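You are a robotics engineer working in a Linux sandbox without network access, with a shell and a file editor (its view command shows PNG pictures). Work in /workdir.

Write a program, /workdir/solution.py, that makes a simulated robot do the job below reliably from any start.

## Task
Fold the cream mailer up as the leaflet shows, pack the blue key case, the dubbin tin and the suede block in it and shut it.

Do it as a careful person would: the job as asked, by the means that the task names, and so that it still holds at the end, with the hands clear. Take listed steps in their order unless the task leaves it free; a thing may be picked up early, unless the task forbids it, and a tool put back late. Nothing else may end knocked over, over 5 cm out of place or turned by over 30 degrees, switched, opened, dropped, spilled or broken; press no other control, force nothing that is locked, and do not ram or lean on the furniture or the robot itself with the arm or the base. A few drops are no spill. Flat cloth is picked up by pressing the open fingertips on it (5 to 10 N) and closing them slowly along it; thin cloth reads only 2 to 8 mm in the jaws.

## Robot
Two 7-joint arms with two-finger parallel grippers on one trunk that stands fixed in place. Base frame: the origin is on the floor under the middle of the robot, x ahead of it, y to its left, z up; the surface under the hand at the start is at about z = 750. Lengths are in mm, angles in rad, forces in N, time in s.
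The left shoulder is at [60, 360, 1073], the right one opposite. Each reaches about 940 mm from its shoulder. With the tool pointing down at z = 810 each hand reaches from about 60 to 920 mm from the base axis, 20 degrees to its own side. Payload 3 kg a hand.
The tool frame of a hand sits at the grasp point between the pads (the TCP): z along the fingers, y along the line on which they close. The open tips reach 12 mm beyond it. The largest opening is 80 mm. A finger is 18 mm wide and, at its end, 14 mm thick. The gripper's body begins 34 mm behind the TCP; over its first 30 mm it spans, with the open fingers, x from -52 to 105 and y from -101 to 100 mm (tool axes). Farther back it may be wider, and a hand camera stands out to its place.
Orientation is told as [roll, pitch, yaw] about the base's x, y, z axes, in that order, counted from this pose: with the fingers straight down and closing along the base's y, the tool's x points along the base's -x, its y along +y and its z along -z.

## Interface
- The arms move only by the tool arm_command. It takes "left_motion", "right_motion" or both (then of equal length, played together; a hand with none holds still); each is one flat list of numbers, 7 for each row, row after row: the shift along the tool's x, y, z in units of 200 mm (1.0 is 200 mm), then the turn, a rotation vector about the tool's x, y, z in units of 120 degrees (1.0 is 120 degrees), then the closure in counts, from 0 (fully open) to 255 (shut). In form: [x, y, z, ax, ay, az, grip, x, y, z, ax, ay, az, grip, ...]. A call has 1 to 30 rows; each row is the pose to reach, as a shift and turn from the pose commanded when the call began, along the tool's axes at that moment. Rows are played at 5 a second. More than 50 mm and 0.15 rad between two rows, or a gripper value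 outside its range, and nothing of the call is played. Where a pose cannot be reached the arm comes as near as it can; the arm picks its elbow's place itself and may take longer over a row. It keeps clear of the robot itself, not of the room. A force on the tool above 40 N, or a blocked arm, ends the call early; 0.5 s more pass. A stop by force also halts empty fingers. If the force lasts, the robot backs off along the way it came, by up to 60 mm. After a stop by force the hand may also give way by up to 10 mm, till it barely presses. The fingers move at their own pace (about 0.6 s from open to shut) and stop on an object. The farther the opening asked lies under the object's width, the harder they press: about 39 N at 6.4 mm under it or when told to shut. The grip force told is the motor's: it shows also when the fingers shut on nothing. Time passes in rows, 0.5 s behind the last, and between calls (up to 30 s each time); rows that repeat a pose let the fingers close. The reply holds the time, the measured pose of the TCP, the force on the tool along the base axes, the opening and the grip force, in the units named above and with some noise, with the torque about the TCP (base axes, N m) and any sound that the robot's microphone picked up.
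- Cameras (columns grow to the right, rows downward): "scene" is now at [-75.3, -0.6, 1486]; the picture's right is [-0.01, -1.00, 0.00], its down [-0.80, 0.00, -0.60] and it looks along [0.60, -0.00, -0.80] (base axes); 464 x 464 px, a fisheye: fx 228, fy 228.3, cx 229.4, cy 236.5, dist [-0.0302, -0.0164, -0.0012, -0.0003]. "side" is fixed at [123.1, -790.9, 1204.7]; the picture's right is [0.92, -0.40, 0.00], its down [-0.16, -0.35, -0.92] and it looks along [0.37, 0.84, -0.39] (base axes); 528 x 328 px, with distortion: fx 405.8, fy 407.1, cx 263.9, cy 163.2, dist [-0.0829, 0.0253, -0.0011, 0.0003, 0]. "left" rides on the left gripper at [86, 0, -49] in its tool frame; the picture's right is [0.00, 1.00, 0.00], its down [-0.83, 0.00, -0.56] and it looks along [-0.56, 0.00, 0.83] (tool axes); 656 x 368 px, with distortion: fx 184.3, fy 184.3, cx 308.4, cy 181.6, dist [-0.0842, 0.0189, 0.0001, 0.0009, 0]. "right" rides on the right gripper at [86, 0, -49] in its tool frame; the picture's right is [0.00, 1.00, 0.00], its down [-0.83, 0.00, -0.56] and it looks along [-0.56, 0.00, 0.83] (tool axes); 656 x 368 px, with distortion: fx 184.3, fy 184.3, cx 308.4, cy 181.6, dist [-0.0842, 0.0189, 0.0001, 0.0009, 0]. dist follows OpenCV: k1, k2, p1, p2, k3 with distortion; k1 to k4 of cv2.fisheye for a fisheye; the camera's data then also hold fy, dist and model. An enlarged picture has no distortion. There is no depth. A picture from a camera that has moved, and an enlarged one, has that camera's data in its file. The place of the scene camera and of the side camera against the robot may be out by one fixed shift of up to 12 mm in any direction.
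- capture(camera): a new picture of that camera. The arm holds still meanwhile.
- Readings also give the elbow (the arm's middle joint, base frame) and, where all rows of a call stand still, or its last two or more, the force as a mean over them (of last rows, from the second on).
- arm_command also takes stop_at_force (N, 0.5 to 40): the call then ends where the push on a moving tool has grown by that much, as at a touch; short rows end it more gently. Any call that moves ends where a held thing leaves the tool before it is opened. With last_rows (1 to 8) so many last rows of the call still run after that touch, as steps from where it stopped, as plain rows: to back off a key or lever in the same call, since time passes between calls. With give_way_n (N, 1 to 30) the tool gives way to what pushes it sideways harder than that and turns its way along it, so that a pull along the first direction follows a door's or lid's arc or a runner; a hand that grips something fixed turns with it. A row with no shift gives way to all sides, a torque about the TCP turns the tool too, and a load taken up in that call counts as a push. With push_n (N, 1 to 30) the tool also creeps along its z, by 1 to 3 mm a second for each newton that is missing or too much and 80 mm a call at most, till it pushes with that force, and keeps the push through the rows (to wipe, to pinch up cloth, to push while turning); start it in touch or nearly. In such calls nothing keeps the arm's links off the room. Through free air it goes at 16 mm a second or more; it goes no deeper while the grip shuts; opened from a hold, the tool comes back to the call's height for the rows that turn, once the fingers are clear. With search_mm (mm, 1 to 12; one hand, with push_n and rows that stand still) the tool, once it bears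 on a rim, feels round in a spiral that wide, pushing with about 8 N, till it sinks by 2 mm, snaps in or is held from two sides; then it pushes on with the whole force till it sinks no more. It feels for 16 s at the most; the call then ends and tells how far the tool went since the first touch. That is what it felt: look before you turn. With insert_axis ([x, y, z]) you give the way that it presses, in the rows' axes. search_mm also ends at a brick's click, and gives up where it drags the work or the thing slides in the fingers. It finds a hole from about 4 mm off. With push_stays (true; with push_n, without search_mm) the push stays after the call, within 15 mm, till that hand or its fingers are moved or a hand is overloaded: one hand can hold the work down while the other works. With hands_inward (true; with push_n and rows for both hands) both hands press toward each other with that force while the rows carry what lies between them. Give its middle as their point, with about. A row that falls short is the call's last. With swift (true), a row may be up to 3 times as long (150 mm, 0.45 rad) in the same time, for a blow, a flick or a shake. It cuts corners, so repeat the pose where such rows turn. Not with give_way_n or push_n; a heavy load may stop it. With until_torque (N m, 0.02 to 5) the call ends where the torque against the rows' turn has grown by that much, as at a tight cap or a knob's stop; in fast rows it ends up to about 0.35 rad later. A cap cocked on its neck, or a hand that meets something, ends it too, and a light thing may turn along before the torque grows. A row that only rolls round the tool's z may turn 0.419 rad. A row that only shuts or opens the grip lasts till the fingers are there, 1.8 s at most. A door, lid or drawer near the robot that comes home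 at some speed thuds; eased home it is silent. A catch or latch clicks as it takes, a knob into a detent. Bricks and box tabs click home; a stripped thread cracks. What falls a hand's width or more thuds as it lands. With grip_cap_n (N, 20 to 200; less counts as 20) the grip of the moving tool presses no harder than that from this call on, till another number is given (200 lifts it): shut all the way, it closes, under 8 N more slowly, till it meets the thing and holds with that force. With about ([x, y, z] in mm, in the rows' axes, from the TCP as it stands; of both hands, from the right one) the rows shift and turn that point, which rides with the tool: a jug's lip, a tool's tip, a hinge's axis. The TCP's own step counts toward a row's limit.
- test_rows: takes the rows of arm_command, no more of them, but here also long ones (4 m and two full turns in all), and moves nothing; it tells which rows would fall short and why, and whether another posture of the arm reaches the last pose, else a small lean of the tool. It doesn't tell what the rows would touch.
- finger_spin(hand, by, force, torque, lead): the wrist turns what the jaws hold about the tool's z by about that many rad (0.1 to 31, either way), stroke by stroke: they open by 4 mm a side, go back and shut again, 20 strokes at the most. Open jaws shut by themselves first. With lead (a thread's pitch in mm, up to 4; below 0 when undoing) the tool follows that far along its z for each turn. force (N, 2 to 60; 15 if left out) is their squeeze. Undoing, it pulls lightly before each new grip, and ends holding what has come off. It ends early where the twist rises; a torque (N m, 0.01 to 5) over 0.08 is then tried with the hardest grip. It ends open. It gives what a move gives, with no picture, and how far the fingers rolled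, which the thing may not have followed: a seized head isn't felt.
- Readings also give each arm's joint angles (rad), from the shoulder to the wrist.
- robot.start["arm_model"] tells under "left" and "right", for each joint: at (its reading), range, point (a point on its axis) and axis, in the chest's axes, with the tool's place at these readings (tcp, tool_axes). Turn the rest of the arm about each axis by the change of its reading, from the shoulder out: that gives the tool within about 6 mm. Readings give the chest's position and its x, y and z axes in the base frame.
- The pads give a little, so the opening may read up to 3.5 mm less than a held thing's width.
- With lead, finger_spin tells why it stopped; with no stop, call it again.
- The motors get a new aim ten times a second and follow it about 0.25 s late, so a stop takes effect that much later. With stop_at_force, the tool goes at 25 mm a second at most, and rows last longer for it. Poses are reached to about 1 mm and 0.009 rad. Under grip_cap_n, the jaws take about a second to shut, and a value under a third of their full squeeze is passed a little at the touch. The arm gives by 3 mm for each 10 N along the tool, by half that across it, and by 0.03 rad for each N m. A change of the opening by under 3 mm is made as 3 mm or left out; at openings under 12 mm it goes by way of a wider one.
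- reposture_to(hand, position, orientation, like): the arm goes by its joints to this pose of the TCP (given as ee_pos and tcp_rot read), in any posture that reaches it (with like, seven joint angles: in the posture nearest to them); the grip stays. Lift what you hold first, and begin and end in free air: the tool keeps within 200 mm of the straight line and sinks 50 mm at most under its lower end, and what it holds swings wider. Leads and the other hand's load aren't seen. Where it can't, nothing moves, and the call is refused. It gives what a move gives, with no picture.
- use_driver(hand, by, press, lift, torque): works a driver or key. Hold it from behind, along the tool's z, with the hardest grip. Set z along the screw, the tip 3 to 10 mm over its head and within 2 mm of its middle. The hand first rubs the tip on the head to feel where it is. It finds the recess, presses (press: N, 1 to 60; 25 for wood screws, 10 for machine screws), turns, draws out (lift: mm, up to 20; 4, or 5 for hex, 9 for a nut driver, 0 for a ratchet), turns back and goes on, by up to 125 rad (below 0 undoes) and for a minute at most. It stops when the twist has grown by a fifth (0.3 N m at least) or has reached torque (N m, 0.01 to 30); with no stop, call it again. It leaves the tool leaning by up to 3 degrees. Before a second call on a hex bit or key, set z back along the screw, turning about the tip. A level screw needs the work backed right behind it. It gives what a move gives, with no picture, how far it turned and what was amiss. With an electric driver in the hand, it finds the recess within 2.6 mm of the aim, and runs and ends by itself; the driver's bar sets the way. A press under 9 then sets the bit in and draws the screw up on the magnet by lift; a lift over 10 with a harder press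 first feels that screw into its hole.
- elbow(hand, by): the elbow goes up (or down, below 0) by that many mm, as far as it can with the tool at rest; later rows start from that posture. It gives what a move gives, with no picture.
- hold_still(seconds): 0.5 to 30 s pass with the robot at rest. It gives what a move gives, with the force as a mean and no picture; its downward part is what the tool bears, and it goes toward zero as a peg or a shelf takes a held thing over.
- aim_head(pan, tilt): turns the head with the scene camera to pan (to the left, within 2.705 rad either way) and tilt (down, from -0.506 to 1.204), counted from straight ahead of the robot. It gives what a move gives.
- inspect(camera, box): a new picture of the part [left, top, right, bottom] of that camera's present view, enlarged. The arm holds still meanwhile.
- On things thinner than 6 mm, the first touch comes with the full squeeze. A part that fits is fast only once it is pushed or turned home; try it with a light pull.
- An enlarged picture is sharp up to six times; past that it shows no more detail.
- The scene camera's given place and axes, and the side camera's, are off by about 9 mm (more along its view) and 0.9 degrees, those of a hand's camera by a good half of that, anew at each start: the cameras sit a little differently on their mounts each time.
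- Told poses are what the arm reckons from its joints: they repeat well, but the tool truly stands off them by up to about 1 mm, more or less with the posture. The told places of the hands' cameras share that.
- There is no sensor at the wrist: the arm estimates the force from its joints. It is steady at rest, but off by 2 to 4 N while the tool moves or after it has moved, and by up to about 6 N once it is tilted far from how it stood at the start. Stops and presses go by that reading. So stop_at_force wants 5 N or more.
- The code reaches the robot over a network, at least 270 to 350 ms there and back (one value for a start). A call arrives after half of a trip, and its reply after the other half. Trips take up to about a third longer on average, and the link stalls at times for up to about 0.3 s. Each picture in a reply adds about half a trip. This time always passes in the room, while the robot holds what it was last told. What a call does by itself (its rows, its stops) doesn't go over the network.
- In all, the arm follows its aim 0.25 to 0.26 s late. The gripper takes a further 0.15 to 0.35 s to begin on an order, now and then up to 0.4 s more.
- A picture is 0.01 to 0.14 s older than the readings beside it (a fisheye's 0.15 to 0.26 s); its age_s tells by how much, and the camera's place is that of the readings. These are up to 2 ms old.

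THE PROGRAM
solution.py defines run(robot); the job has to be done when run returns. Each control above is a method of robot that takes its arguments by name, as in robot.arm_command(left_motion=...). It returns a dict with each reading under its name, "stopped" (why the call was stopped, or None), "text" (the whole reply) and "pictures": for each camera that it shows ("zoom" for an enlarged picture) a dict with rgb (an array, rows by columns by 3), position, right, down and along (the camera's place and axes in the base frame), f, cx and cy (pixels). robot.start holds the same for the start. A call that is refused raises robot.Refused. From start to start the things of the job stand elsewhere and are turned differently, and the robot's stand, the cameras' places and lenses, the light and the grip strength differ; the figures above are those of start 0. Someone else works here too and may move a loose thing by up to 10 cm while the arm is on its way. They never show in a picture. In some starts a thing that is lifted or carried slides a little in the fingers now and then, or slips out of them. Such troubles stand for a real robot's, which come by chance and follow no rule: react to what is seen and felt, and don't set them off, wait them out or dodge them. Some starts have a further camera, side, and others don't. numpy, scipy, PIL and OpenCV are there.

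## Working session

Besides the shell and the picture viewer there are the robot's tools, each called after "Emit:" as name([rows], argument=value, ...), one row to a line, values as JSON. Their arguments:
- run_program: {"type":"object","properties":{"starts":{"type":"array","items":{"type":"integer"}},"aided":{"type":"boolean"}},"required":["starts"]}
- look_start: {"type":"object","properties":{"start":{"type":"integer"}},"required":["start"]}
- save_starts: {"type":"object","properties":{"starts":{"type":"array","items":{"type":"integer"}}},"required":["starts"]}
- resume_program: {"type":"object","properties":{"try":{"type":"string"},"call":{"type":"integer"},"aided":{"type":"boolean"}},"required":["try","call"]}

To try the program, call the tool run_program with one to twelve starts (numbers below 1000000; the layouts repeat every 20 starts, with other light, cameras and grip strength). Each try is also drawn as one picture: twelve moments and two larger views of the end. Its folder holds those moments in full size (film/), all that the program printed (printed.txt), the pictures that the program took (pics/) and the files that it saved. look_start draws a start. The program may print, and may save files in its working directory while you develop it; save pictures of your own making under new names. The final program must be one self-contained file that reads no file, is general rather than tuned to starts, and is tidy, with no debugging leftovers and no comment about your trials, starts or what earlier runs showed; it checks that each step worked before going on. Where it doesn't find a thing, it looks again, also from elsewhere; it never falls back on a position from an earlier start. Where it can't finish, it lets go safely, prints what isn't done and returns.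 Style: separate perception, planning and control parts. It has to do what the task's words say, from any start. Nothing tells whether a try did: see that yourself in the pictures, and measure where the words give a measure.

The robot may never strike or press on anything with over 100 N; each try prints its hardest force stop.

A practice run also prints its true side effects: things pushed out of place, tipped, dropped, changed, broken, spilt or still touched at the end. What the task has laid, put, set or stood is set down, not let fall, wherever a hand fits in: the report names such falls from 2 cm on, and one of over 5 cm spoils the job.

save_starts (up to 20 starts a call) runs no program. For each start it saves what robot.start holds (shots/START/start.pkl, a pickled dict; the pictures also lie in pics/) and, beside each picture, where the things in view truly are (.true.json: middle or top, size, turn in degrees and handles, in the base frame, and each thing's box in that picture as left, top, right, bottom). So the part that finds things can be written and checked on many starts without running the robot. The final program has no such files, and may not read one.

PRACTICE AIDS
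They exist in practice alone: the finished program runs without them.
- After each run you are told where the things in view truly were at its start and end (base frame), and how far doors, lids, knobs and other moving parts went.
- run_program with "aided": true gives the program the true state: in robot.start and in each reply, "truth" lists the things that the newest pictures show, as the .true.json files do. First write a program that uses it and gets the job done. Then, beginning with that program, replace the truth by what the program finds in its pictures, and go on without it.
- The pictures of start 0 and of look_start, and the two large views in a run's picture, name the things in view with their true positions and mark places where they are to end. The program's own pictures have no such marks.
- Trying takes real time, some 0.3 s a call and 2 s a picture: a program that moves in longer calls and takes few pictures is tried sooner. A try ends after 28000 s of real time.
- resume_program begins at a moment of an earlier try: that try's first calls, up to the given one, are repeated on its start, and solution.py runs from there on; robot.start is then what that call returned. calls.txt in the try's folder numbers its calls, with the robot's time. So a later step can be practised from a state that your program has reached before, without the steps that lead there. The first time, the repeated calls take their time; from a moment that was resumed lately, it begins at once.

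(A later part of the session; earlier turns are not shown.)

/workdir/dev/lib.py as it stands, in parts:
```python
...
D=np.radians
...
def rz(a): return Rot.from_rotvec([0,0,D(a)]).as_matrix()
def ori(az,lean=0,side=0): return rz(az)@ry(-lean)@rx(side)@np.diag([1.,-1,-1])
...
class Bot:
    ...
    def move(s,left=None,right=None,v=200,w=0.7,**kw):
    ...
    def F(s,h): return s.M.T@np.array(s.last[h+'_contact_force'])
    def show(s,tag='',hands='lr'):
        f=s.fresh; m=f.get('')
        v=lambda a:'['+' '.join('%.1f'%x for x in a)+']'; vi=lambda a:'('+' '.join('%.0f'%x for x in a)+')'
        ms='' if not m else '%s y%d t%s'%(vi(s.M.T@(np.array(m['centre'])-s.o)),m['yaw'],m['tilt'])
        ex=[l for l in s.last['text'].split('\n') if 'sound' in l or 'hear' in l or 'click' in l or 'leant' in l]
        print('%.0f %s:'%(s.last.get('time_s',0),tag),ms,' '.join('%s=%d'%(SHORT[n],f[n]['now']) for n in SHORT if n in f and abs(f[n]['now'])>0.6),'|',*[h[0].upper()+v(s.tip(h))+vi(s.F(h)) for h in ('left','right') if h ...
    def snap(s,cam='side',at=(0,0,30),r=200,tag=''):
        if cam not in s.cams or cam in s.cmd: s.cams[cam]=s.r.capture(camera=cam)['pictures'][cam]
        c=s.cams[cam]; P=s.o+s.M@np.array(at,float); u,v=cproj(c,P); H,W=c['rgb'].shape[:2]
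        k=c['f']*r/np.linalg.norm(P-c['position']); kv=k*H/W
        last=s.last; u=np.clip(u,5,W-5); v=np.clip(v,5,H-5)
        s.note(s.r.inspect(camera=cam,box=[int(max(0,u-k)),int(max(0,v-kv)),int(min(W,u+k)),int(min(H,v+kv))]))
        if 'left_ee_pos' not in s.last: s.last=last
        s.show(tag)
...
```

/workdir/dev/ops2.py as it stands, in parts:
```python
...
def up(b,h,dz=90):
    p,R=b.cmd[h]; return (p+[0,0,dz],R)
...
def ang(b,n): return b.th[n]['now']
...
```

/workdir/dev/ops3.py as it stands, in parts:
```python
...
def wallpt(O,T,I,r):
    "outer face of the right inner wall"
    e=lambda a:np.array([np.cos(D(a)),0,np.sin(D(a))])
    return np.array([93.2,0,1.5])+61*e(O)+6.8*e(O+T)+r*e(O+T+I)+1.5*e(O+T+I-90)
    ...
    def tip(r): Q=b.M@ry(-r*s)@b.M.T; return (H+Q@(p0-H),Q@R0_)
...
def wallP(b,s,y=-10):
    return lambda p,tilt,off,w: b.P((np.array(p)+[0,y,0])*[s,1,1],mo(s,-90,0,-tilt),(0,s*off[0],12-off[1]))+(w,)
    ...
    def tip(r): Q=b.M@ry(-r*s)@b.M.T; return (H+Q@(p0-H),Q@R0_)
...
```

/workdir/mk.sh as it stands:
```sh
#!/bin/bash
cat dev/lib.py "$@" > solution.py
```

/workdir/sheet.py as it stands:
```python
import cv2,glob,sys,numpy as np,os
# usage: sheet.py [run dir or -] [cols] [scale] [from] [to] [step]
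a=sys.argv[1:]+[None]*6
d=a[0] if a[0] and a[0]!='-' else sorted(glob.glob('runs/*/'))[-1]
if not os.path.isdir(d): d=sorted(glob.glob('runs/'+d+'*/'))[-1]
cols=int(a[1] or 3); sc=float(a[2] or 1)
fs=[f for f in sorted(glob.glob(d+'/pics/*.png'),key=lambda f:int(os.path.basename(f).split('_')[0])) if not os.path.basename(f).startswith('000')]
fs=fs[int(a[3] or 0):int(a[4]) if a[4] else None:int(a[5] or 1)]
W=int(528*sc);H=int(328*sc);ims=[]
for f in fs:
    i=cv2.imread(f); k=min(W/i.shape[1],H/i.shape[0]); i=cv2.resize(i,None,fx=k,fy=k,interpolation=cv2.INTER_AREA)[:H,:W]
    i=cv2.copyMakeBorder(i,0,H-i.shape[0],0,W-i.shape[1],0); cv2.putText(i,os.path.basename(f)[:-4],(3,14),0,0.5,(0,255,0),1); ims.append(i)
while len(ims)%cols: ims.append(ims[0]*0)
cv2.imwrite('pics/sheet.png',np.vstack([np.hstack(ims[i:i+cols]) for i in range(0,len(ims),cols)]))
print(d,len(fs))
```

Emit:
resume_program(try="runs/033_start17", call=119, aided=true)

```text
start 17: the program ran to its end; ended at 287 s after 20 calls; force stops 0; side effects: mailer left front ear is still touched; mailer left back ear is still touched; mailer right inner is still touched; mailer does not stay where it was left; picture: runs/034_start17/film.png
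truly, at the start (base frame, mm): cream mailer middle [403.0, 3.0, 751.0], turned -91.0 degrees; blue key case middle [623.0, 300.0, 758.0], turned -105.0 degrees; cream mailer inside top [407.0, 3.0, 753.0], turned -91.0 degrees; dubbin tin middle [423.0, -266.0, 758.0], turned 6.0 degrees; suede block middle [618.0, -174.0, 758.0], turned -155.0 degrees; cream mailer left back ear middle [490.0, 117.0, 751.0], turned to 0.0 degrees (shut 90.0, open 0.0); cream mailer left inner wall middle [405.0, 194.0, 751.0], turned to 0.0 degrees (shut 90.0, open 0.0); cream mailer left wall top middle [404.0, 161.0, 751.0], turned to 0.0 degrees (shut 90.0, open 0.0); cream mailer left outer wall middle [404.0, 127.0, 751.0], turned to -0.0 degrees (shut 90.0, open 0.0); cream mailer left lid wing middle [577.0, 105.0, 751.0], turned to 0.0 degrees (shut 90.0, open 0.0); cream mailer back wall middle [490.0, 2.0, 751.0], turned to -0.0 degrees (shut 90.0, open 0.0); cream mailer left front ear middle [318.0, 118.0, 751.0], turned to -0.0 degrees (shut 90.0, open 0.0); cream mailer lid middle [575.0, 1.0, 751.0], turned to -0.0 degrees (shut 90.0, open 0.0); cream mailer tuck flap middle [657.0, 0.0, 751.0], turned to -0.0 degrees (shut 90.0, open 0.0); leaflet middle [775.0, -69.0, 895.0], turned -100.0 degrees; cream mailer front wall middle [316.0, 4.0, 751.0], turned to 0.0 degrees (shut 90.0, open 0.0)
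truly, at the end (base frame, mm): cream mailer middle [475.0, -7.0, 760.0], turned -90.0 degrees; blue key case middle [623.0, 300.0, 758.0], turned -105.0 degrees; cream mailer inside top [479.0, -6.0, 761.0], turned -90.0 degrees; dubbin tin middle [600.0, -330.0, 758.0], turned 6.0 degrees; suede block middle [618.0, -174.0, 758.0], turned -155.0 degrees; cream mailer right inner wall middle [475.0, -83.0, 835.0], turned to 39.1 degrees (shut 90.0, open 0.0); cream mailer right wall top middle [475.0, -115.0, 829.0], turned to 61.6 degrees (shut 90.0, open 0.0); cream mailer left back ear middle [508.0, 93.0, 781.0], turned to 73.2 degrees (shut 90.0, open 0.0); cream mailer left front ear middle [442.0, 90.0, 781.0], turned to 80.7 degrees (shut 90.0, open 0.0); cream mailer right outer wall middle [475.0, -109.0, 798.0], turned to 67.4 degrees (shut 90.0, open 0.0); cream mailer right front ear middle [443.0, -95.0, 798.0], turned to 87.3 degrees (shut 90.0, open 0.0); cream mailer left outer wall middle [475.0, 117.0, 751.0], turned to 5.2 degrees (shut 90.0, open 0.0); cream mailer right back ear middle [507.0, -95.0, 798.0], turned to 87.5 degrees (shut 90.0, open 0.0); cream mailer right lid wing middle [534.0, -100.0, 885.0], turned to 0.2 degrees (shut 90.0, open 0.0); cream mailer left lid wing middle [534.0, 108.0, 867.0], turned to 0.2 degrees (shut 90.0, open 0.0); cream mailer left wall top middle [475.0, 151.0, 752.0], turned to 0.2 degrees (shut 90.0, open 0.0)
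truly, parts that move: cream mailer left back ear turns from 90 (shut) to 0 (open) degrees: 0 at the start, 0 to 81.5 on the way, 73.2 at the end; cream mailer left inner wall turns from 90 (shut) to 0 (open) degrees: 0 at the start, 0 to 0.1 on the way, 0.1 at the end; cream mailer left wall top turns from 90 (shut) to 0 (open) degrees: 0 at the start, -0.1 to 0.2 on the way, 0.2 at the end; cream mailer left outer wall turns from 90 (shut) to 0 (open) degrees: -0 at the start, -0 to 11.3 on the way, 5.2 at the end; cream mailer left lid wing turns from 90 (shut) to 0 (open) degrees: 0 at the start, 0 to 0.2 on the way, 0.2 at the end; cream mailer back wall turns from 90 (shut) to 0 (open) degrees: -0 at the start, -0 to 88 on the way, 88 at the end; cream mailer left front ear turns from 90 (shut) to 0 (open) degrees: -0 at the start, -0 to 88.3 on the way, 80.7 at the end; cream mailer lid turns from 90 (shut) to 0 (open) degrees: -0 at the start, -0 to 0.2 on the way, 0.2 at the end
258 : (-1 1 1) y-90 t0 rI=1 lO=0 rO=41 rT=1 lb=77 rb=77 lf=84 rf=85 | L[-171.8 0.5 119.8](-1 1 -1) R[196.2 -9.2 55.8](-2 2 -2)
frame [475.   1. 750.] -90.0
261 v0: (0 0 1) y-90 t0 F=80 rI=1 lO=0 rO=41 rT=1 lb=77 rb=77 lf=84 rf=85 | L[-87.2 -0.4 76.1](-2 1 -2) R[197.3 -10.2 55.7](-4 2 -2)
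264 v1: (0 0 1) y-90 t0 B=87 F=88 rI=1 rO=36 rT=1 lb=77 lf=84 rf=85 | L[-87.2 0.2 68.0](-4 -1 8) R[197.2 -10.3 55.8](-3 2 -2)
267 v2: (0 0 1) y-90 t0 B=88 F=88 rI=1 rO=35 rT=1 lb=77 lf=84 rf=85 | L[-87.4 0.4 68.0](-2 -0 7) R[197.2 -10.3 55.8](-3 2 -2)
268 v55: (0 0 1) y-90 t0 B=88 F=88 rI=1 rO=35 rT=1 lb=77 lf=84 rf=85 | L[-87.3 0.6 68.0](-3 -1 10) R[197.2 -10.3 55.8](-3 2 -2)
268 : (0 0 1) y-90 t0 B=88 F=88 rI=1 rO=35 rT=1 lb=77 lf=84 rf=85 | L[-87.3 0.6 68.0](-3 -1 10) R[197.2 -10.3 55.8](-3 2 -2)
frame [475.2   0.8 750. ] -90.0
271 O up: (-0 -0 2) y-90 t0 rI=5 rO=90 rT=6 lb=77 rb=90 lf=85 rf=90 | L[-87.4 0.3 67.9](-2 -1 10) R[94.9 -10.1 105.8](-1 2 -2)
273 top: (-0 -0 1) y-90 t0 F=88 rI=11 lO=0 rO=90 rT=72 lb=81 rb=90 lf=88 rf=90 | L[-85.9 0.4 67.8](0 2 8) R[81.4 -9.8 63.3](1 2 3)
275 I 40 w 41.0 f 0.1: (1 -0 1) y-90 t0 F=88 rI=29 lO=0 rO=89 rT=98 lb=80 rb=89 lf=87 rf=89 | L[-86.3 0.3 67.7](-1 1 9) R[75.1 -9.3 38.0](-1 1 2)
277 I 80 w 21.6 f 12.2: (-0 -0 1) y-90 t0 F=88 rI=62 rO=89 rT=98 lb=80 rb=89 lf=87 rf=89 | L[-86.4 0.3 67.7](-1 1 9) R[84.2 -9.9 26.8](-5 1 10)
279 shut w 20.8 f 21.1: (-0 -0 1) y-90 t0 F=88 rI=66 rO=89 rT=95 lb=80 rb=89 lf=87 rf=89 | L[-86.3 0.2 67.7](-1 1 9) R[84.6 -9.9 26.8](-10 2 12)
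280 z19 w 20.8 f 21.8: (-0 -0 1) y-90 t0 F=88 rI=67 rO=89 rT=94 lb=80 rb=89 lf=87 rf=89 | L[-86.2 0.2 67.7](-1 1 8) R[84.9 -9.8 26.7](-9 0 20)
281 z16 w 20.5 f 20.6: (-0 -0 1) y-90 t0 F=88 rI=67 rO=89 rT=94 lb=80 rb=89 lf=87 rf=89 | L[-86.2 0.2 67.7](-1 2 8) R[84.9 -9.7 26.7](-8 -1 29)
283 open: (-0 -0 1) y-90 t0 F=88 rI=67 rO=89 rT=94 lb=80 rb=89 lf=87 rf=89 | L[-86.3 0.2 67.7](-1 1 9) R[88.2 -10.3 21.5](-3 -0 6)
285 up: (8 -0 10) y-90 t6 rI=39 lO=5 rO=68 rT=61 lb=74 rb=87 lf=81 rf=87 | L[-86.4 -0.0 66.8](-0 0 7) R[90.0 -10.2 89.6](-0 1 2)
285 : (8 -0 10) y-90 t5 rI=39 lO=5 rO=67 rT=61 lb=73 rb=87 lf=81 rf=87 | L[-86.4 -0.0 66.8](-0 0 7) R[90.0 -10.2 89.6](-0 1 2)
285 : (8 -0 10) y-90 t5 rI=39 lO=5 rO=67 rT=61 lb=73 rb=87 lf=80 rf=87 | L[-86.4 -0.0 66.8](-0 0 7) R[90.0 -10.2 89.6](-0 1 2)
```

```bash
cd /workdir; sed -n 119,136p runs/034_start17/calls.txt; cat > dev/e9.py <<'EOF'
def run(robot):
    b=Bot(robot); b.o[:2]=474,0;b.M=rz(-90); b.snap('scene',at=(70,30,30),r=100); b.o[:2]=475.2,0.8; b.g['right']=41
    h='right'; s=1
    P=wallP(b,s); sh=lambda t:b.show('%s w %.1f f %.1f'%(t,b.last[h+'_grip_width'],b.last[h+'_finger_force']),'r')
    for A in ((((90,92,50),40,0,35),((90,85,67),40,0,29)),(((90,72,88),40,0,23),((90,62,106),40,0,17)),(((90,60,118),40,0,10),)*2):
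        b.move(**{h:[P(wallpt(*a,r),t,(w/2,0),w) for a,r,t,w in A for _ in (0,1)]},grip_cap_n=200); sh('I %d'%A[-1][0][2])
    for z in (22,19,17):
        b.move(**{h:[P((89.8,0,z),0,(0,0),10)]*2}); sh('z%d'%z)
    b.move(**{h:[P((89.8,0,17),0,(0,0),0)]*5}); sh('pinch')
    b.move(**{h:[P((89.8,0,17),0,(0,0),10)]*5}); sh('loose')
    for z in (14,11,8):
        b.move(**{h:[P((89.8,0,z),0,(0,0),10)]*2}); sh('z%d'%z)
        if b.F(h)[2]>22: break
    b.move(**{h:[P((89.8,0,20),0,(0,0),10),60,60,60]}); b.show('open')
    b.snap('right',at=(90,0,50),r=90)
EOF
./mk.sh dev/ops2.py dev/ops3.py dev/e9.py
```

```text
119 258.3 s arm_command
120 258.6 s capture
121 259.1 s inspect
122 261.2 s arm_command
123 263.8 s arm_command
124 267.3 s arm_command
125 268.5 s arm_command
126 268.9 s inspect
127 271.3 s arm_command
128 273.3 s arm_command
129 275.4 s arm_command
130 277.4 s arm_command
131 278.9 s arm_command
132 280.1 s arm_command
133 281.4 s arm_command
134 283.4 s arm_command
135 284.7 s arm_command
136 285.0 s capture
```

Emit:
resume_program(try="runs/034_start17", call=129, aided=true)

```text
start 17: the program ran to its end; ended at 296 s after 15 calls; force stops 0; side effects: mailer left front ear is still touched; mailer left back ear is still touched; mailer right roll is still touched; picture: runs/035_start17/film.png
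truly, at the start (base frame, mm): cream mailer middle [403.0, 3.0, 751.0], turned -91.0 degrees; blue key case middle [623.0, 300.0, 758.0], turned -105.0 degrees; cream mailer inside top [407.0, 3.0, 753.0], turned -91.0 degrees; dubbin tin middle [423.0, -266.0, 758.0], turned 6.0 degrees; suede block middle [618.0, -174.0, 758.0], turned -155.0 degrees; cream mailer left back ear middle [490.0, 117.0, 751.0], turned to 0.0 degrees (shut 90.0, open 0.0); cream mailer left inner wall middle [405.0, 194.0, 751.0], turned to 0.0 degrees (shut 90.0, open 0.0); cream mailer left wall top middle [404.0, 161.0, 751.0], turned to 0.0 degrees (shut 90.0, open 0.0); cream mailer left outer wall middle [404.0, 127.0, 751.0], turned to -0.0 degrees (shut 90.0, open 0.0); cream mailer left lid wing middle [577.0, 105.0, 751.0], turned to 0.0 degrees (shut 90.0, open 0.0); cream mailer back wall middle [490.0, 2.0, 751.0], turned to -0.0 degrees (shut 90.0, open 0.0); cream mailer left front ear middle [318.0, 118.0, 751.0], turned to -0.0 degrees (shut 90.0, open 0.0); cream mailer lid middle [575.0, 1.0, 751.0], turned to -0.0 degrees (shut 90.0, open 0.0); cream mailer tuck flap middle [657.0, 0.0, 751.0], turned to -0.0 degrees (shut 90.0, open 0.0); leaflet middle [775.0, -69.0, 895.0], turned -100.0 degrees; cream mailer front wall middle [316.0, 4.0, 751.0], turned to 0.0 degrees (shut 90.0, open 0.0)
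truly, at the end (base frame, mm): cream mailer middle [475.0, -1.0, 751.0], turned -90.0 degrees; blue key case middle [623.0, 300.0, 758.0], turned -105.0 degrees; cream mailer inside top [479.0, -1.0, 753.0], turned -90.0 degrees; dubbin tin middle [600.0, -330.0, 758.0], turned 6.0 degrees; suede block middle [618.0, -174.0, 758.0], turned -155.0 degrees; cream mailer right outer wall middle [474.0, -94.0, 782.0], turned to 89.5 degrees (shut 90.0, open 0.0); cream mailer right inner wall middle [474.0, -85.0, 785.0], turned to 103.4 degrees (shut 90.0, open 0.0); cream mailer right front ear middle [442.0, -91.0, 781.0], turned to 89.5 degrees (shut 90.0, open 0.0); cream mailer right wall top middle [474.0, -91.0, 814.0], turned to 71.1 degrees (shut 90.0, open 0.0); cream mailer right back ear middle [507.0, -91.0, 781.0], turned to 89.5 degrees (shut 90.0, open 0.0); cream mailer left back ear middle [507.0, 95.0, 781.0], turned to 77.1 degrees (shut 90.0, open 0.0); cream mailer left front ear middle [442.0, 91.0, 781.0], turned to 84.7 degrees (shut 90.0, open 0.0); cream mailer left outer wall middle [475.0, 123.0, 752.0], turned to 0.5 degrees (shut 90.0, open 0.0); cream mailer left lid wing middle [534.0, 103.0, 868.0], turned to 0.2 degrees (shut 90.0, open 0.0); cream mailer left wall top middle [475.0, 157.0, 752.0], turned to 0.2 degrees (shut 90.0, open 0.0); cream mailer front wall middle [417.0, -1.0, 782.0], turned to 88.7 degrees (shut 90.0, open 0.0)
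truly, parts that move: cream mailer left back ear turns from 90 (shut) to 0 (open) degrees: 0 at the start, 0 to 81.5 on the way, 77.1 at the end; cream mailer left inner wall turns from 90 (shut) to 0 (open) degrees: 0 at the start, 0 to 0.1 on the way, 0.1 at the end; cream mailer left wall top turns from 90 (shut) to 0 (open) degrees: 0 at the start, 0 to 0.2 on the way, 0.2 at the end; cream mailer left outer wall turns from 90 (shut) to 0 (open) degrees: -0 at the start, -0 to 0.9 on the way, 0.5 at the end; cream mailer left lid wing turns from 90 (shut) to 0 (open) degrees: 0 at the start, 0 to 0.2 on the way, 0.2 at the end; cream mailer back wall turns from 90 (shut) to 0 (open) degrees: -0 at the start, -0 to 88 on the way, 88 at the end; cream mailer left front ear turns from 90 (shut) to 0 (open) degrees: -0 at the start, -0 to 88.3 on the way, 84.7 at the end; cream mailer lid turns from 90 (shut) to 0 (open) degrees: -0 at the start, -0 to -0 on the way, -0 at the end
275 : (0 1 1) y-90 t0 F=88 rI=29 lO=0 rO=89 rT=98 lb=80 rb=89 lf=87 rf=89 | L[-86.9 1.3 67.9](-1 1 9) R[74.2 -8.1 38.0](-1 1 2)
278 I 67 w 29.7 f 1.6: (-0 -0 1) y-90 t0 F=88 rI=50 lO=0 rO=90 rT=99 lb=80 rb=89 lf=87 rf=89 | R[80.6 -10.4 28.6](-2 2 3)
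280 I 106 w 20.8 f 12.7: (1 -0 1) y-90 t0 F=88 rI=64 rO=89 rT=96 lb=79 rb=89 lf=86 rf=89 | R[85.3 -10.6 28.0](-3 1 4)
281 I 118 w 19.2 f 19.2: (2 -0 1) y-90 t0 F=88 rI=73 rO=89 rT=90 lb=78 rb=89 lf=85 rf=89 | R[87.1 -10.6 28.3](-8 1 7)
283 z22 w 19.2 f 18.9: (2 -0 1) y-90 t0 F=88 rI=73 rO=89 rT=90 lb=78 rb=89 lf=85 rf=89 | R[87.2 -10.6 28.3](-6 -2 19)
284 z19 w 18.9 f 18.7: (2 -0 1) y-90 t0 F=88 rI=74 rO=89 rT=89 lb=78 rb=89 lf=85 rf=89 | R[87.3 -10.6 28.3](-4 -4 28)
285 z17 w 19.2 f 19.0: (2 -0 1) y-90 t0 F=88 rI=74 rO=89 rT=89 lb=78 rb=89 lf=85 rf=89 | R[87.3 -10.4 27.9](-4 -5 32)
287 pinch w 18.9 f 18.2: (2 -0 1) y-90 t0 F=88 rI=75 rO=88 rT=88 lb=78 rb=89 lf=85 rf=89 | R[87.4 -10.3 27.8](-4 -5 32)
290 loose w 15.1 f 13.5: (2 -0 1) y-90 t0 F=88 rI=93 rO=89 rT=76 lb=77 rb=89 lf=84 rf=89 | R[88.7 -10.3 29.2](1 1 3)
291 z14 w 13.5 f 9.6: (2 -0 1) y-90 t0 F=88 rI=103 rO=89 rT=70 lb=77 rb=89 lf=84 rf=89 | R[89.6 -9.7 19.7](-1 1 18)
292 z11 w 13.5 f 9.8: (2 -0 1) y-90 t0 F=88 rI=103 rO=89 rT=70 lb=77 rb=89 lf=84 rf=89 | R[89.6 -9.5 19.6](1 -1 25)
295 open: (2 -0 1) y-90 t0 F=88 rI=103 rO=89 rT=71 lb=77 rb=89 lf=84 rf=89 | L[-86.5 -0.1 67.8](-2 1 8) R[90.5 -11.0 19.9](-1 2 2)
295 : (2 -0 1) y-90 t0 F=88 rI=103 rO=89 rT=71 lb=77 rb=89 lf=84 rf=89 | L[-86.5 -0.1 67.8](-2 1 8) R[90.5 -11.0 19.9](-1 2 2)
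```

```bash
cd /workdir; tail -5 runs/035_start17/calls.txt; cat > dev/e9.py <<'EOF'
def run(robot):
    b=Bot(robot); b.o[:2]=474,0;b.M=rz(-90); b.snap('scene',at=(70,30,30),r=100); b.o[:2]=475,-1; b.g['right']=60
    h='right'; s=1
    P=wallP(b,s); sh=lambda t:b.show('%s w %.1f f %.1f'%(t,b.last[h+'_grip_width'],b.last[h+'_finger_force']),'r')
    b.move(**{h:[P((89.8,0,20),0,(0,0),14)]*5}); sh('14')
    b.move(**{h:[P((89.8,0,20),0,(0,0),0)]*6}); sh('pinch')
    b.move(**{h:[P((89.8,0,16),0,(0,0),0)]*3}); sh('pinch')
    b.move(**{h:[P((89.8,0,16),0,(0,0),10)]*5}); sh('loose')
    for z in (14,11,8):
        b.move(**{h:[P((89.8,0,z),0,(0,0),10)]*2}); sh('z%d'%z)
        if b.F(h)[2]>22: break
    b.move(**{h:[P((89.8,0,20),0,(0,0),10),80,80,80]}); b.show('open')
    b.move(**{h:[P((89.8,0,26),0,(0,0),80)]}); b.show('open')
    b.snap('right',at=(90,0,50),r=90)
EOF
./mk.sh dev/ops2.py dev/ops3.py dev/e9.py
```

```text
140 291.0 s arm_command
141 292.3 s arm_command
142 294.9 s arm_command
143 295.3 s capture
144 295.8 s inspect
```

Emit:
resume_program(try="runs/035_start17", call=142, aided=true)

```text
start 17: the program ran to its end; ended at 312 s after 12 calls; force stops 0; side effects: mailer left front ear is still touched; mailer left back ear is still touched; picture: runs/036_start17/film.png
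truly, at the start (base frame, mm): cream mailer middle [403.0, 3.0, 751.0], turned -91.0 degrees; blue key case middle [623.0, 300.0, 758.0], turned -105.0 degrees; cream mailer inside top [407.0, 3.0, 753.0], turned -91.0 degrees; dubbin tin middle [423.0, -266.0, 758.0], turned 6.0 degrees; suede block middle [618.0, -174.0, 758.0], turned -155.0 degrees; cream mailer left back ear middle [490.0, 117.0, 751.0], turned to 0.0 degrees (shut 90.0, open 0.0); cream mailer left inner wall middle [405.0, 194.0, 751.0], turned to 0.0 degrees (shut 90.0, open 0.0); cream mailer left wall top middle [404.0, 161.0, 751.0], turned to 0.0 degrees (shut 90.0, open 0.0); cream mailer left outer wall middle [404.0, 127.0, 751.0], turned to -0.0 degrees (shut 90.0, open 0.0); cream mailer left lid wing middle [577.0, 105.0, 751.0], turned to 0.0 degrees (shut 90.0, open 0.0); cream mailer back wall middle [490.0, 2.0, 751.0], turned to -0.0 degrees (shut 90.0, open 0.0); cream mailer left front ear middle [318.0, 118.0, 751.0], turned to -0.0 degrees (shut 90.0, open 0.0); cream mailer lid middle [575.0, 1.0, 751.0], turned to -0.0 degrees (shut 90.0, open 0.0); cream mailer tuck flap middle [657.0, 0.0, 751.0], turned to -0.0 degrees (shut 90.0, open 0.0); leaflet middle [775.0, -69.0, 895.0], turned -100.0 degrees; cream mailer front wall middle [316.0, 4.0, 751.0], turned to 0.0 degrees (shut 90.0, open 0.0)
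truly, at the end (base frame, mm): cream mailer middle [475.0, -2.0, 751.0], turned -90.0 degrees; blue key case middle [623.0, 300.0, 758.0], turned -105.0 degrees; cream mailer inside top [479.0, -2.0, 753.0], turned -90.0 degrees; dubbin tin middle [600.0, -330.0, 758.0], turned 6.0 degrees; suede block middle [618.0, -174.0, 758.0], turned -155.0 degrees; cream mailer right inner wall middle [475.0, -88.0, 785.0], turned to 108.4 degrees (shut 90.0, open 0.0); cream mailer right outer wall middle [475.0, -95.0, 782.0], turned to 89.8 degrees (shut 90.0, open 0.0); cream mailer right front ear middle [443.0, -92.0, 781.0], turned to 89.5 degrees (shut 90.0, open 0.0); cream mailer right wall top middle [475.0, -92.0, 814.0], turned to 69.7 degrees (shut 90.0, open 0.0); cream mailer right back ear middle [506.0, -92.0, 781.0], turned to 89.5 degrees (shut 90.0, open 0.0); cream mailer left back ear middle [507.0, 94.0, 781.0], turned to 77.2 degrees (shut 90.0, open 0.0); cream mailer left front ear middle [443.0, 90.0, 781.0], turned to 85.0 degrees (shut 90.0, open 0.0); cream mailer left outer wall middle [475.0, 122.0, 752.0], turned to 0.5 degrees (shut 90.0, open 0.0); cream mailer left lid wing middle [533.0, 103.0, 868.0], turned to 0.2 degrees (shut 90.0, open 0.0); cream mailer front wall middle [418.0, -2.0, 782.0], turned to 89.1 degrees (shut 90.0, open 0.0); cream mailer right lid wing middle [533.0, -106.0, 868.0], turned to 0.2 degrees (shut 90.0, open 0.0)
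truly, parts that move: cream mailer left back ear turns from 90 (shut) to 0 (open) degrees: 0 at the start, 0 to 80.4 on the way, 77.2 at the end; cream mailer left inner wall turns from 90 (shut) to 0 (open) degrees: 0 at the start, 0 to 0 on the way, 0 at the end; cream mailer left wall top turns from 90 (shut) to 0 (open) degrees: 0 at the start, 0 to 0.2 on the way, 0.2 at the end; cream mailer left outer wall turns from 90 (shut) to 0 (open) degrees: -0 at the start, -0 to 0.7 on the way, 0.5 at the end; cream mailer left lid wing turns from 90 (shut) to 0 (open) degrees: 0 at the start, 0 to 0.2 on the way, 0.2 at the end; cream mailer back wall turns from 90 (shut) to 0 (open) degrees: -0 at the start, -0 to -0 on the way, -0 at the end; cream mailer left front ear turns from 90 (shut) to 0 (open) degrees: -0 at the start, -0 to 87.2 on the way, 85 at the end; cream mailer lid turns from 90 (shut) to 0 (open) degrees: -0 at the start, -0 to -0 on the way, -0 at the end
295 : (1 1 1) y-90 t0 F=88 rI=103 rO=89 rT=71 lb=77 rb=89 lf=84 rf=89 | L[-87.3 1.2 67.8](-2 1 8) R[89.9 -9.8 20.1](-1 2 2)
298 14 w 14.9 f 2.0: (0 0 1) y-90 t0 F=88 rI=103 rO=89 rT=71 lb=77 rb=89 lf=84 rf=89 | R[88.8 -9.6 20.2](-4 1 3)
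300 pinch w 9.2 f 23.3: (1 -0 1) y-90 t0 F=89 rI=110 rO=90 rT=69 lb=77 rb=89 lf=85 rf=89 | R[90.5 -10.0 20.0](2 -1 4)
302 pinch w 9.2 f 22.8: (1 -0 1) y-90 t0 F=89 rI=110 rO=90 rT=69 lb=77 rb=89 lf=85 rf=89 | R[90.5 -9.9 20.0](5 -6 16)
304 loose w 10.5 f 1.4: (1 -0 1) y-90 t0 F=89 rI=109 rO=89 rT=69 lb=77 rb=89 lf=85 rf=89 | R[90.2 -10.3 20.0](-2 2 1)
306 z14 w 10.8 f 1.7: (1 -0 1) y-90 t0 F=89 rI=108 rO=89 rT=70 lb=77 rb=89 lf=85 rf=89 | R[90.0 -9.7 19.6](1 -3 17)
307 z11 w 10.8 f 2.1: (1 -0 1) y-90 t0 F=89 rI=108 rO=89 rT=70 lb=77 rb=89 lf=85 rf=89 | R[90.0 -9.6 19.5](2 -5 25)
309 open: (1 -0 1) y-90 t0 F=89 rI=108 rO=89 rT=69 lb=77 rb=89 lf=85 rf=89 | L[-88.5 0.2 67.7](-2 0 7) R[90.2 -9.9 19.9](-1 -1 3)
310 open: (1 -0 1) y-90 t0 F=89 rI=108 rO=89 rT=69 lb=77 rb=89 lf=85 rf=89 | L[-88.4 0.2 67.7](-2 1 7) R[89.3 -9.5 25.0](1 2 -1)
310 : (1 -0 1) y-90 t0 F=89 rI=108 rO=89 rT=69 lb=77 rb=89 lf=85 rf=89 | L[-88.4 0.2 67.7](-2 1 7) R[89.3 -9.5 25.0](1 2 -1)
```

```bash
cd /workdir; tail -4 runs/036_start17/calls.txt; cat > dev/e9.py <<'EOF'
def run(robot):
    b=Bot(robot); b.o[:2]=475,-2;b.M=rz(-90); b.g['right']=80
    b.move(right=[up(b,'right',60),b.P((10,-20,110),ori(180-360,0),(0,0,12))][:1]+[b.P((200,-10,140),ori(-90))])
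    b.snap('left',at=(86,0,20),r=90); b.snap('left',at=(86,31,5),r=25)
    for k in ('right inner wall','right wall top','right outer wall','','inside'): print(b.th.get(k))
    b.snap('side',at=(86,0,40),r=70)
    b.move(right=[b.P((30,10,75),ori(-90,0,0))]); b.snap('right',at=(86,31,5),r=30); b.snap('right',at=(86,0,25),r=70)
EOF
./mk.sh dev/ops2.py dev/ops3.py dev/e9.py
```

```text
151 309.4 s arm_command
152 310.4 s arm_command
153 310.8 s capture
154 311.3 s inspect
```

Emit:
resume_program(try="runs/036_start17", call=152, aided=true)

```text
start 17: the program ran to its end; ended at 320 s after 12 calls; force stops 0; side effects: mailer left front ear is still touched; mailer left back ear is still touched; mailer flap is still touched; picture: runs/037_start17/film.png
truly, at the start (base frame, mm): cream mailer middle [403.0, 3.0, 751.0], turned -91.0 degrees; blue key case middle [623.0, 300.0, 758.0], turned -105.0 degrees; cream mailer inside top [407.0, 3.0, 753.0], turned -91.0 degrees; dubbin tin middle [423.0, -266.0, 758.0], turned 6.0 degrees; suede block middle [618.0, -174.0, 758.0], turned -155.0 degrees; cream mailer left back ear middle [490.0, 117.0, 751.0], turned to 0.0 degrees (shut 90.0, open 0.0); cream mailer left inner wall middle [405.0, 194.0, 751.0], turned to 0.0 degrees (shut 90.0, open 0.0); cream mailer left wall top middle [404.0, 161.0, 751.0], turned to 0.0 degrees (shut 90.0, open 0.0); cream mailer left outer wall middle [404.0, 127.0, 751.0], turned to -0.0 degrees (shut 90.0, open 0.0); cream mailer left lid wing middle [577.0, 105.0, 751.0], turned to 0.0 degrees (shut 90.0, open 0.0); cream mailer back wall middle [490.0, 2.0, 751.0], turned to -0.0 degrees (shut 90.0, open 0.0); cream mailer left front ear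 middle [318.0, 118.0, 751.0], turned to -0.0 degrees (shut 90.0, open 0.0); cream mailer lid middle [575.0, 1.0, 751.0], turned to -0.0 degrees (shut 90.0, open 0.0); cream mailer tuck flap middle [657.0, 0.0, 751.0], turned to -0.0 degrees (shut 90.0, open 0.0); leaflet middle [775.0, -69.0, 895.0], turned -100.0 degrees; cream mailer front wall middle [316.0, 4.0, 751.0], turned to 0.0 degrees (shut 90.0, open 0.0)
truly, at the end (base frame, mm): cream mailer middle [475.0, -2.0, 756.0], turned -90.0 degrees; blue key case middle [623.0, 300.0, 758.0], turned -105.0 degrees; cream mailer inside top [479.0, -2.0, 757.0], turned -90.0 degrees; dubbin tin middle [600.0, -330.0, 758.0], turned 6.0 degrees; suede block middle [618.0, -174.0, 758.0], turned -155.0 degrees; cream mailer left back ear middle [507.0, 92.0, 781.0], turned to 83.6 degrees (shut 90.0, open 0.0); cream mailer left front ear middle [443.0, 89.0, 781.0], turned to 90.7 degrees (shut 90.0, open 0.0); cream mailer right wall top middle [475.0, -89.0, 822.0], turned to 69.7 degrees (shut 90.0, open 0.0); cream mailer left outer wall middle [475.0, 122.0, 752.0], turned to 2.7 degrees (shut 90.0, open 0.0); cream mailer right inner wall middle [475.0, -86.0, 793.0], turned to 108.0 degrees (shut 90.0, open 0.0); cream mailer lid middle [538.0, 4.0, 871.0], turned to -3.5 degrees (shut 90.0, open 0.0); cream mailer back wall middle [532.0, 0.0, 786.0], turned to 88.5 degrees (shut 90.0, open 0.0); cream mailer right outer wall middle [475.0, -94.0, 790.0], turned to 89.8 degrees (shut 90.0, open 0.0); cream mailer right back ear middle [508.0, -90.0, 789.0], turned to 89.5 degrees (shut 90.0, open 0.0); cream mailer left lid wing middle [538.0, 108.0, 867.0], turned to 0.2 degrees (shut 90.0, open 0.0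); cream mailer right front ear middle [444.0, -90.0, 789.0], turned to 89.5 degrees (shut 90.0, open 0.0)
truly, parts that move: cream mailer left back ear turns from 90 (shut) to 0 (open) degrees: 0 at the start, 0 to 84.3 on the way, 83.6 at the end; cream mailer left inner wall turns from 90 (shut) to 0 (open) degrees: 0 at the start, 0 to 0.1 on the way, 0.1 at the end; cream mailer left wall top turns from 90 (shut) to 0 (open) degrees: 0 at the start, 0 to 0 on the way, 0 at the end; cream mailer left outer wall turns from 90 (shut) to 0 (open) degrees: -0 at the start, -0 to 2.7 on the way, 2.7 at the end; cream mailer left lid wing turns from 90 (shut) to 0 (open) degrees: 0 at the start, 0 to 0.2 on the way, 0.2 at the end; cream mailer back wall turns from 90 (shut) to 0 (open) degrees: -0 at the start, -0 to 89.2 on the way, 88.5 at the end; cream mailer left front ear turns from 90 (shut) to 0 (open) degrees: -0 at the start, -0 to 91.3 on the way, 90.7 at the end; cream mailer lid turns from 90 (shut) to 0 (open) degrees: -0 at the start, -3.5 to -0 on the way, -3.5 at the end
312 : (0 0 1) y-90 t0 B=89 F=89 rO=89 rT=69 lb=77 lf=85 | L[-89.4 0.2 67.7](-3 1 7) R[200.9 -10.1 139.4](-2 1 0)
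312 : (0 0 1) y-90 t0 B=89 F=89 rO=89 rT=69 lb=77 lf=85 | L[-89.4 0.2 67.7](-3 1 7) R[200.9 -10.1 139.4](-2 1 0)
{'name': 'cream mailer right inner wall', 'centre': [475.0, -88.0, 785.0], 'handles': [[475.0, -87.0, 763.0]], 'moves': 'turns', 'axis': [-1.0, 0.0, 0.0], 'pivot': [475.0, -89.0, 815.0], 'now': 108.5, 'shut_open': [90.0, 0.0]}
{'name': 'cream mailer right wall top', 'centre': [475.0, -92.0, 814.0], 'moves': 'turns', 'axis': [-1.0, 0.0, 0.0], 'pivot': [475.0, -95.0, 813.0], 'now': 69.7, 'shut_open': [90.0, 0.0]}
{'name': 'cream mailer right outer wall', 'centre': [475.0, -95.0, 782.0], 'moves': 'turns', 'axis': [-1.0, 0.0, 0.0], 'pivot': [475.0, -95.0, 752.0], 'now': 89.8, 'shut_open': [90.0, 0.0]}
{'name': 'cream mailer', 'centre': [475.0, -2.0, 751.0], 'size': [186.0, 113.0, 3.0], 'yaw': -90.0, 'tilt': 0, 'foot_top_z': [750.0, 753.0]}
{'name': 'cream mailer inside', 'top': [479.0, -2.0, 753.0], 'size': [142.0, 86.0], 'yaw': -90.0}
312 : (0 0 1) y-90 t0 B=89 F=89 rO=89 rT=69 lb=77 lf=85 | L[-89.4 0.2 67.7](-3 1 7) R[200.9 -10.1 139.4](-2 1 0)
318 : (0 0 6) y-90 t3 B=88 L=-3 rI=108 lO=2 rO=89 rT=69 lb=83 rb=89 lf=90 rf=89 | L[-89.4 0.8 67.6](1 3 7) R[31.0 9.2 75.1](1 1 2)
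318 : (0 0 6) y-90 t3 B=88 L=-3 rI=108 lO=2 rO=89 rT=69 lb=83 rb=89 lf=90 rf=89 | L[-89.4 0.8 67.6](1 3 7) R[31.0 9.2 75.1](1 1 2)
```

```bash
cd /workdir; python sheet.py - 3 1.0 -9
```

```text
runs/037_start17/ 9
```

View /workdir/pics/sheet.png

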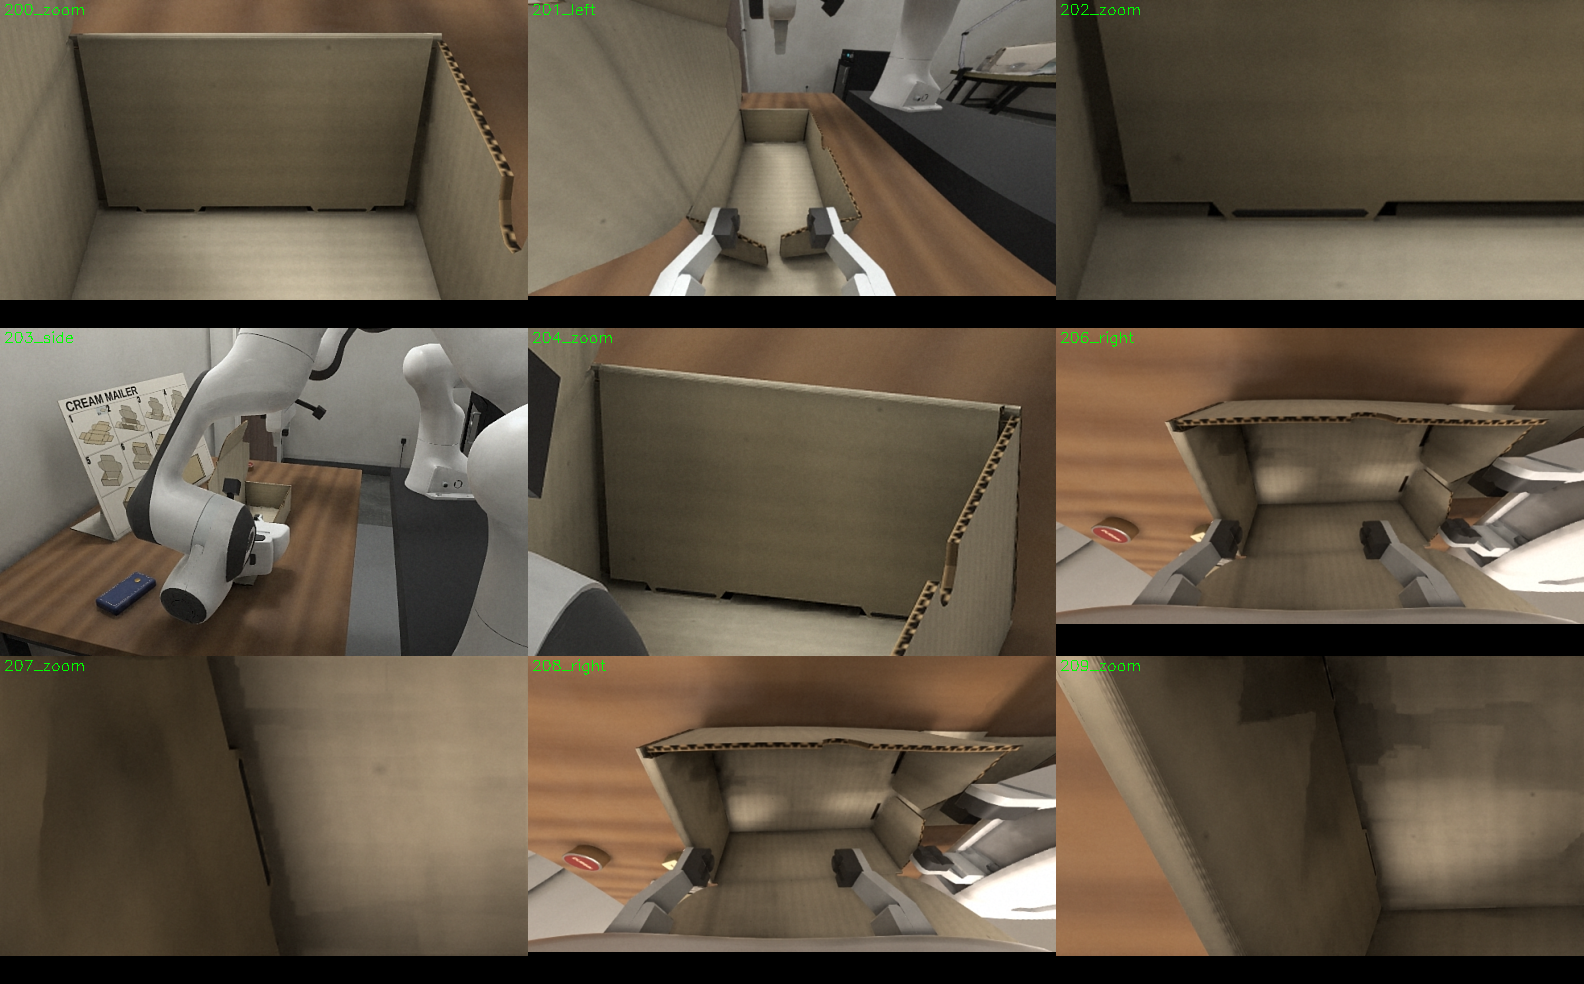

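```bash
cd /workdir; python - <<'EOF'
import cv2,glob,numpy as np
a=cv2.imread('runs/037_start17/pics/202_zoom.png'); b=cv2.imread('runs/037_start17/pics/207_zoom.png'); print(a.shape,b.shape)
g=lambda i:np.clip((i/255.)**.6*300,0,255).astype(np.uint8)
H,W=a.shape[:2]
A=cv2.resize(g(a[int(H*.55):int(H*.85),int(W*.2):int(W*.75)]),None,fx=2.5,fy=2.5,interpolation=cv2.INTER_CUBIC)
B=cv2.resize(cv2.rotate(g(b[int(H*.15):int(H*.95),int(W*.35):int(W*.62)]),0),None,fx=2.5,fy=2.5,interpolation=cv2.INTER_CUBIC)
w=max(A.shape[1],B.shape[1]); p=lambda i:cv2.copyMakeBorder(i,0,0,0,w-i.shape[1],0)
cv2.imwrite('pics/t.png',np.vstack([p(A),p(B)]))
EOF
ls pics runs/001*/pics | head -60
```

```text
(373, 656, 3) (373, 656, 3)
pics:
a.png
all_scene.png
b.png
leaf.png
sheet.png
t.pngls: cannot access 'runs/001*/pics': No such file or directory
```

View /workdir/pics/t.png

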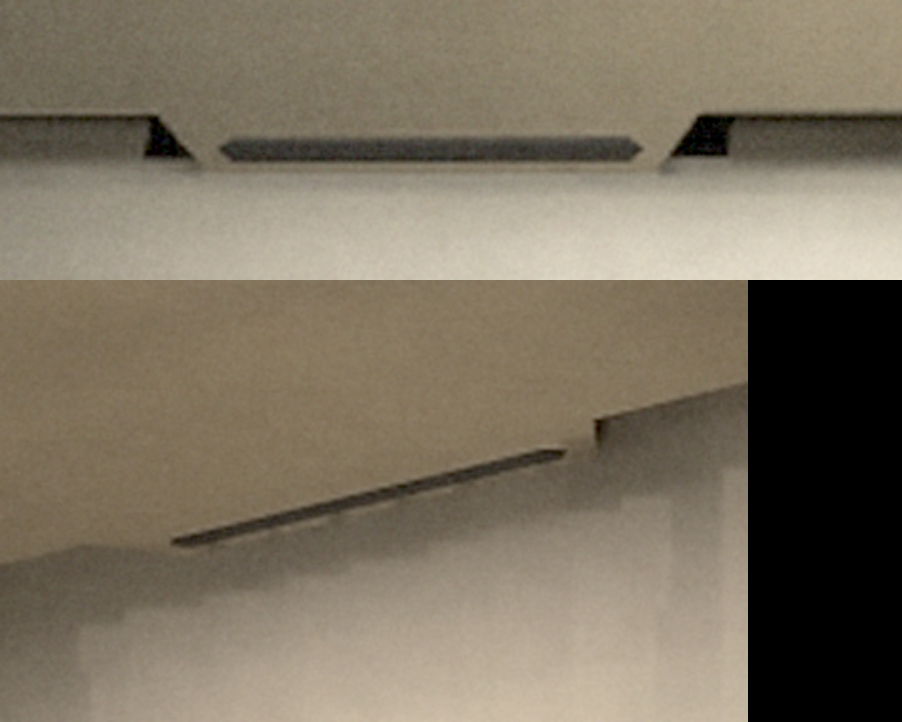

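```bash
cd /workdir; cat > dev/e9.py <<'EOF'
def run(robot):
    b=Bot(robot); b.o[:2]=474,0;b.M=rz(-90); b.snap('scene',at=(70,30,30),r=100); b.o[:2]=475,-1; b.g['right']=60
    h='right'; s=1
    P=wallP(b,s)
    def sh(t):
        a=[ang(b,'right '+n) for n in ('outer wall','wall top','inner wall')]; c=np.cumsum(D(a)); 
        print('%.0f'%b.last['time_s'],t,'w %.1f f %.1f'%(b.last[h+'_grip_width'],b.last[h+'_finger_force']),a,'tab %.2f %.2f'%(93.2+np.cos(c)@[61,6.8,60.4],1.5+np.sin(c)@[61,6.8,60.4]),b.tip(h),b.F(h),[l for l in b.last['text'].split('\n') if ':' not in l or 'ound' in l])
    b.move(**{h:[P((89.8,0,20),0,(0,0),14)]*5}); sh('14')
    b.move(**{h:[P((89.8,0,20),0,(0,0),3)]*6}); sh('pinch')
    for z in (17,14,12,10,8):
        b.move(**{h:[P((89.8,0,z),0,(0,0),3)]*2}); sh('z%d'%z)
        if b.F(h)[2]>28: break
    b.move(**{h:[P((89.8,0,20),0,(0,0),3)]*2}); sh('relax')
    b.move(**{h:[P((89.8,0,20),0,(0,0),8)]*6}); sh('loose')
    for z in (17,14,11,8):
        b.move(**{h:[P((89.8,0,z),0,(0,0),8)]*2}); sh('z%d'%z)
        if b.F(h)[2]>22: break
    b.move(**{h:[P((89.8,0,20),0,(0,0),8),80,80,80]}); sh('open')
    b.move(**{h:[P((89.8,0,26),0,(0,0),80)]}); sh('open')
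    b.snap('left',at=(86,31,5),r=25)
EOF
./mk.sh dev/ops2.py dev/ops3.py dev/e9.py
```

```text
(no output)
```

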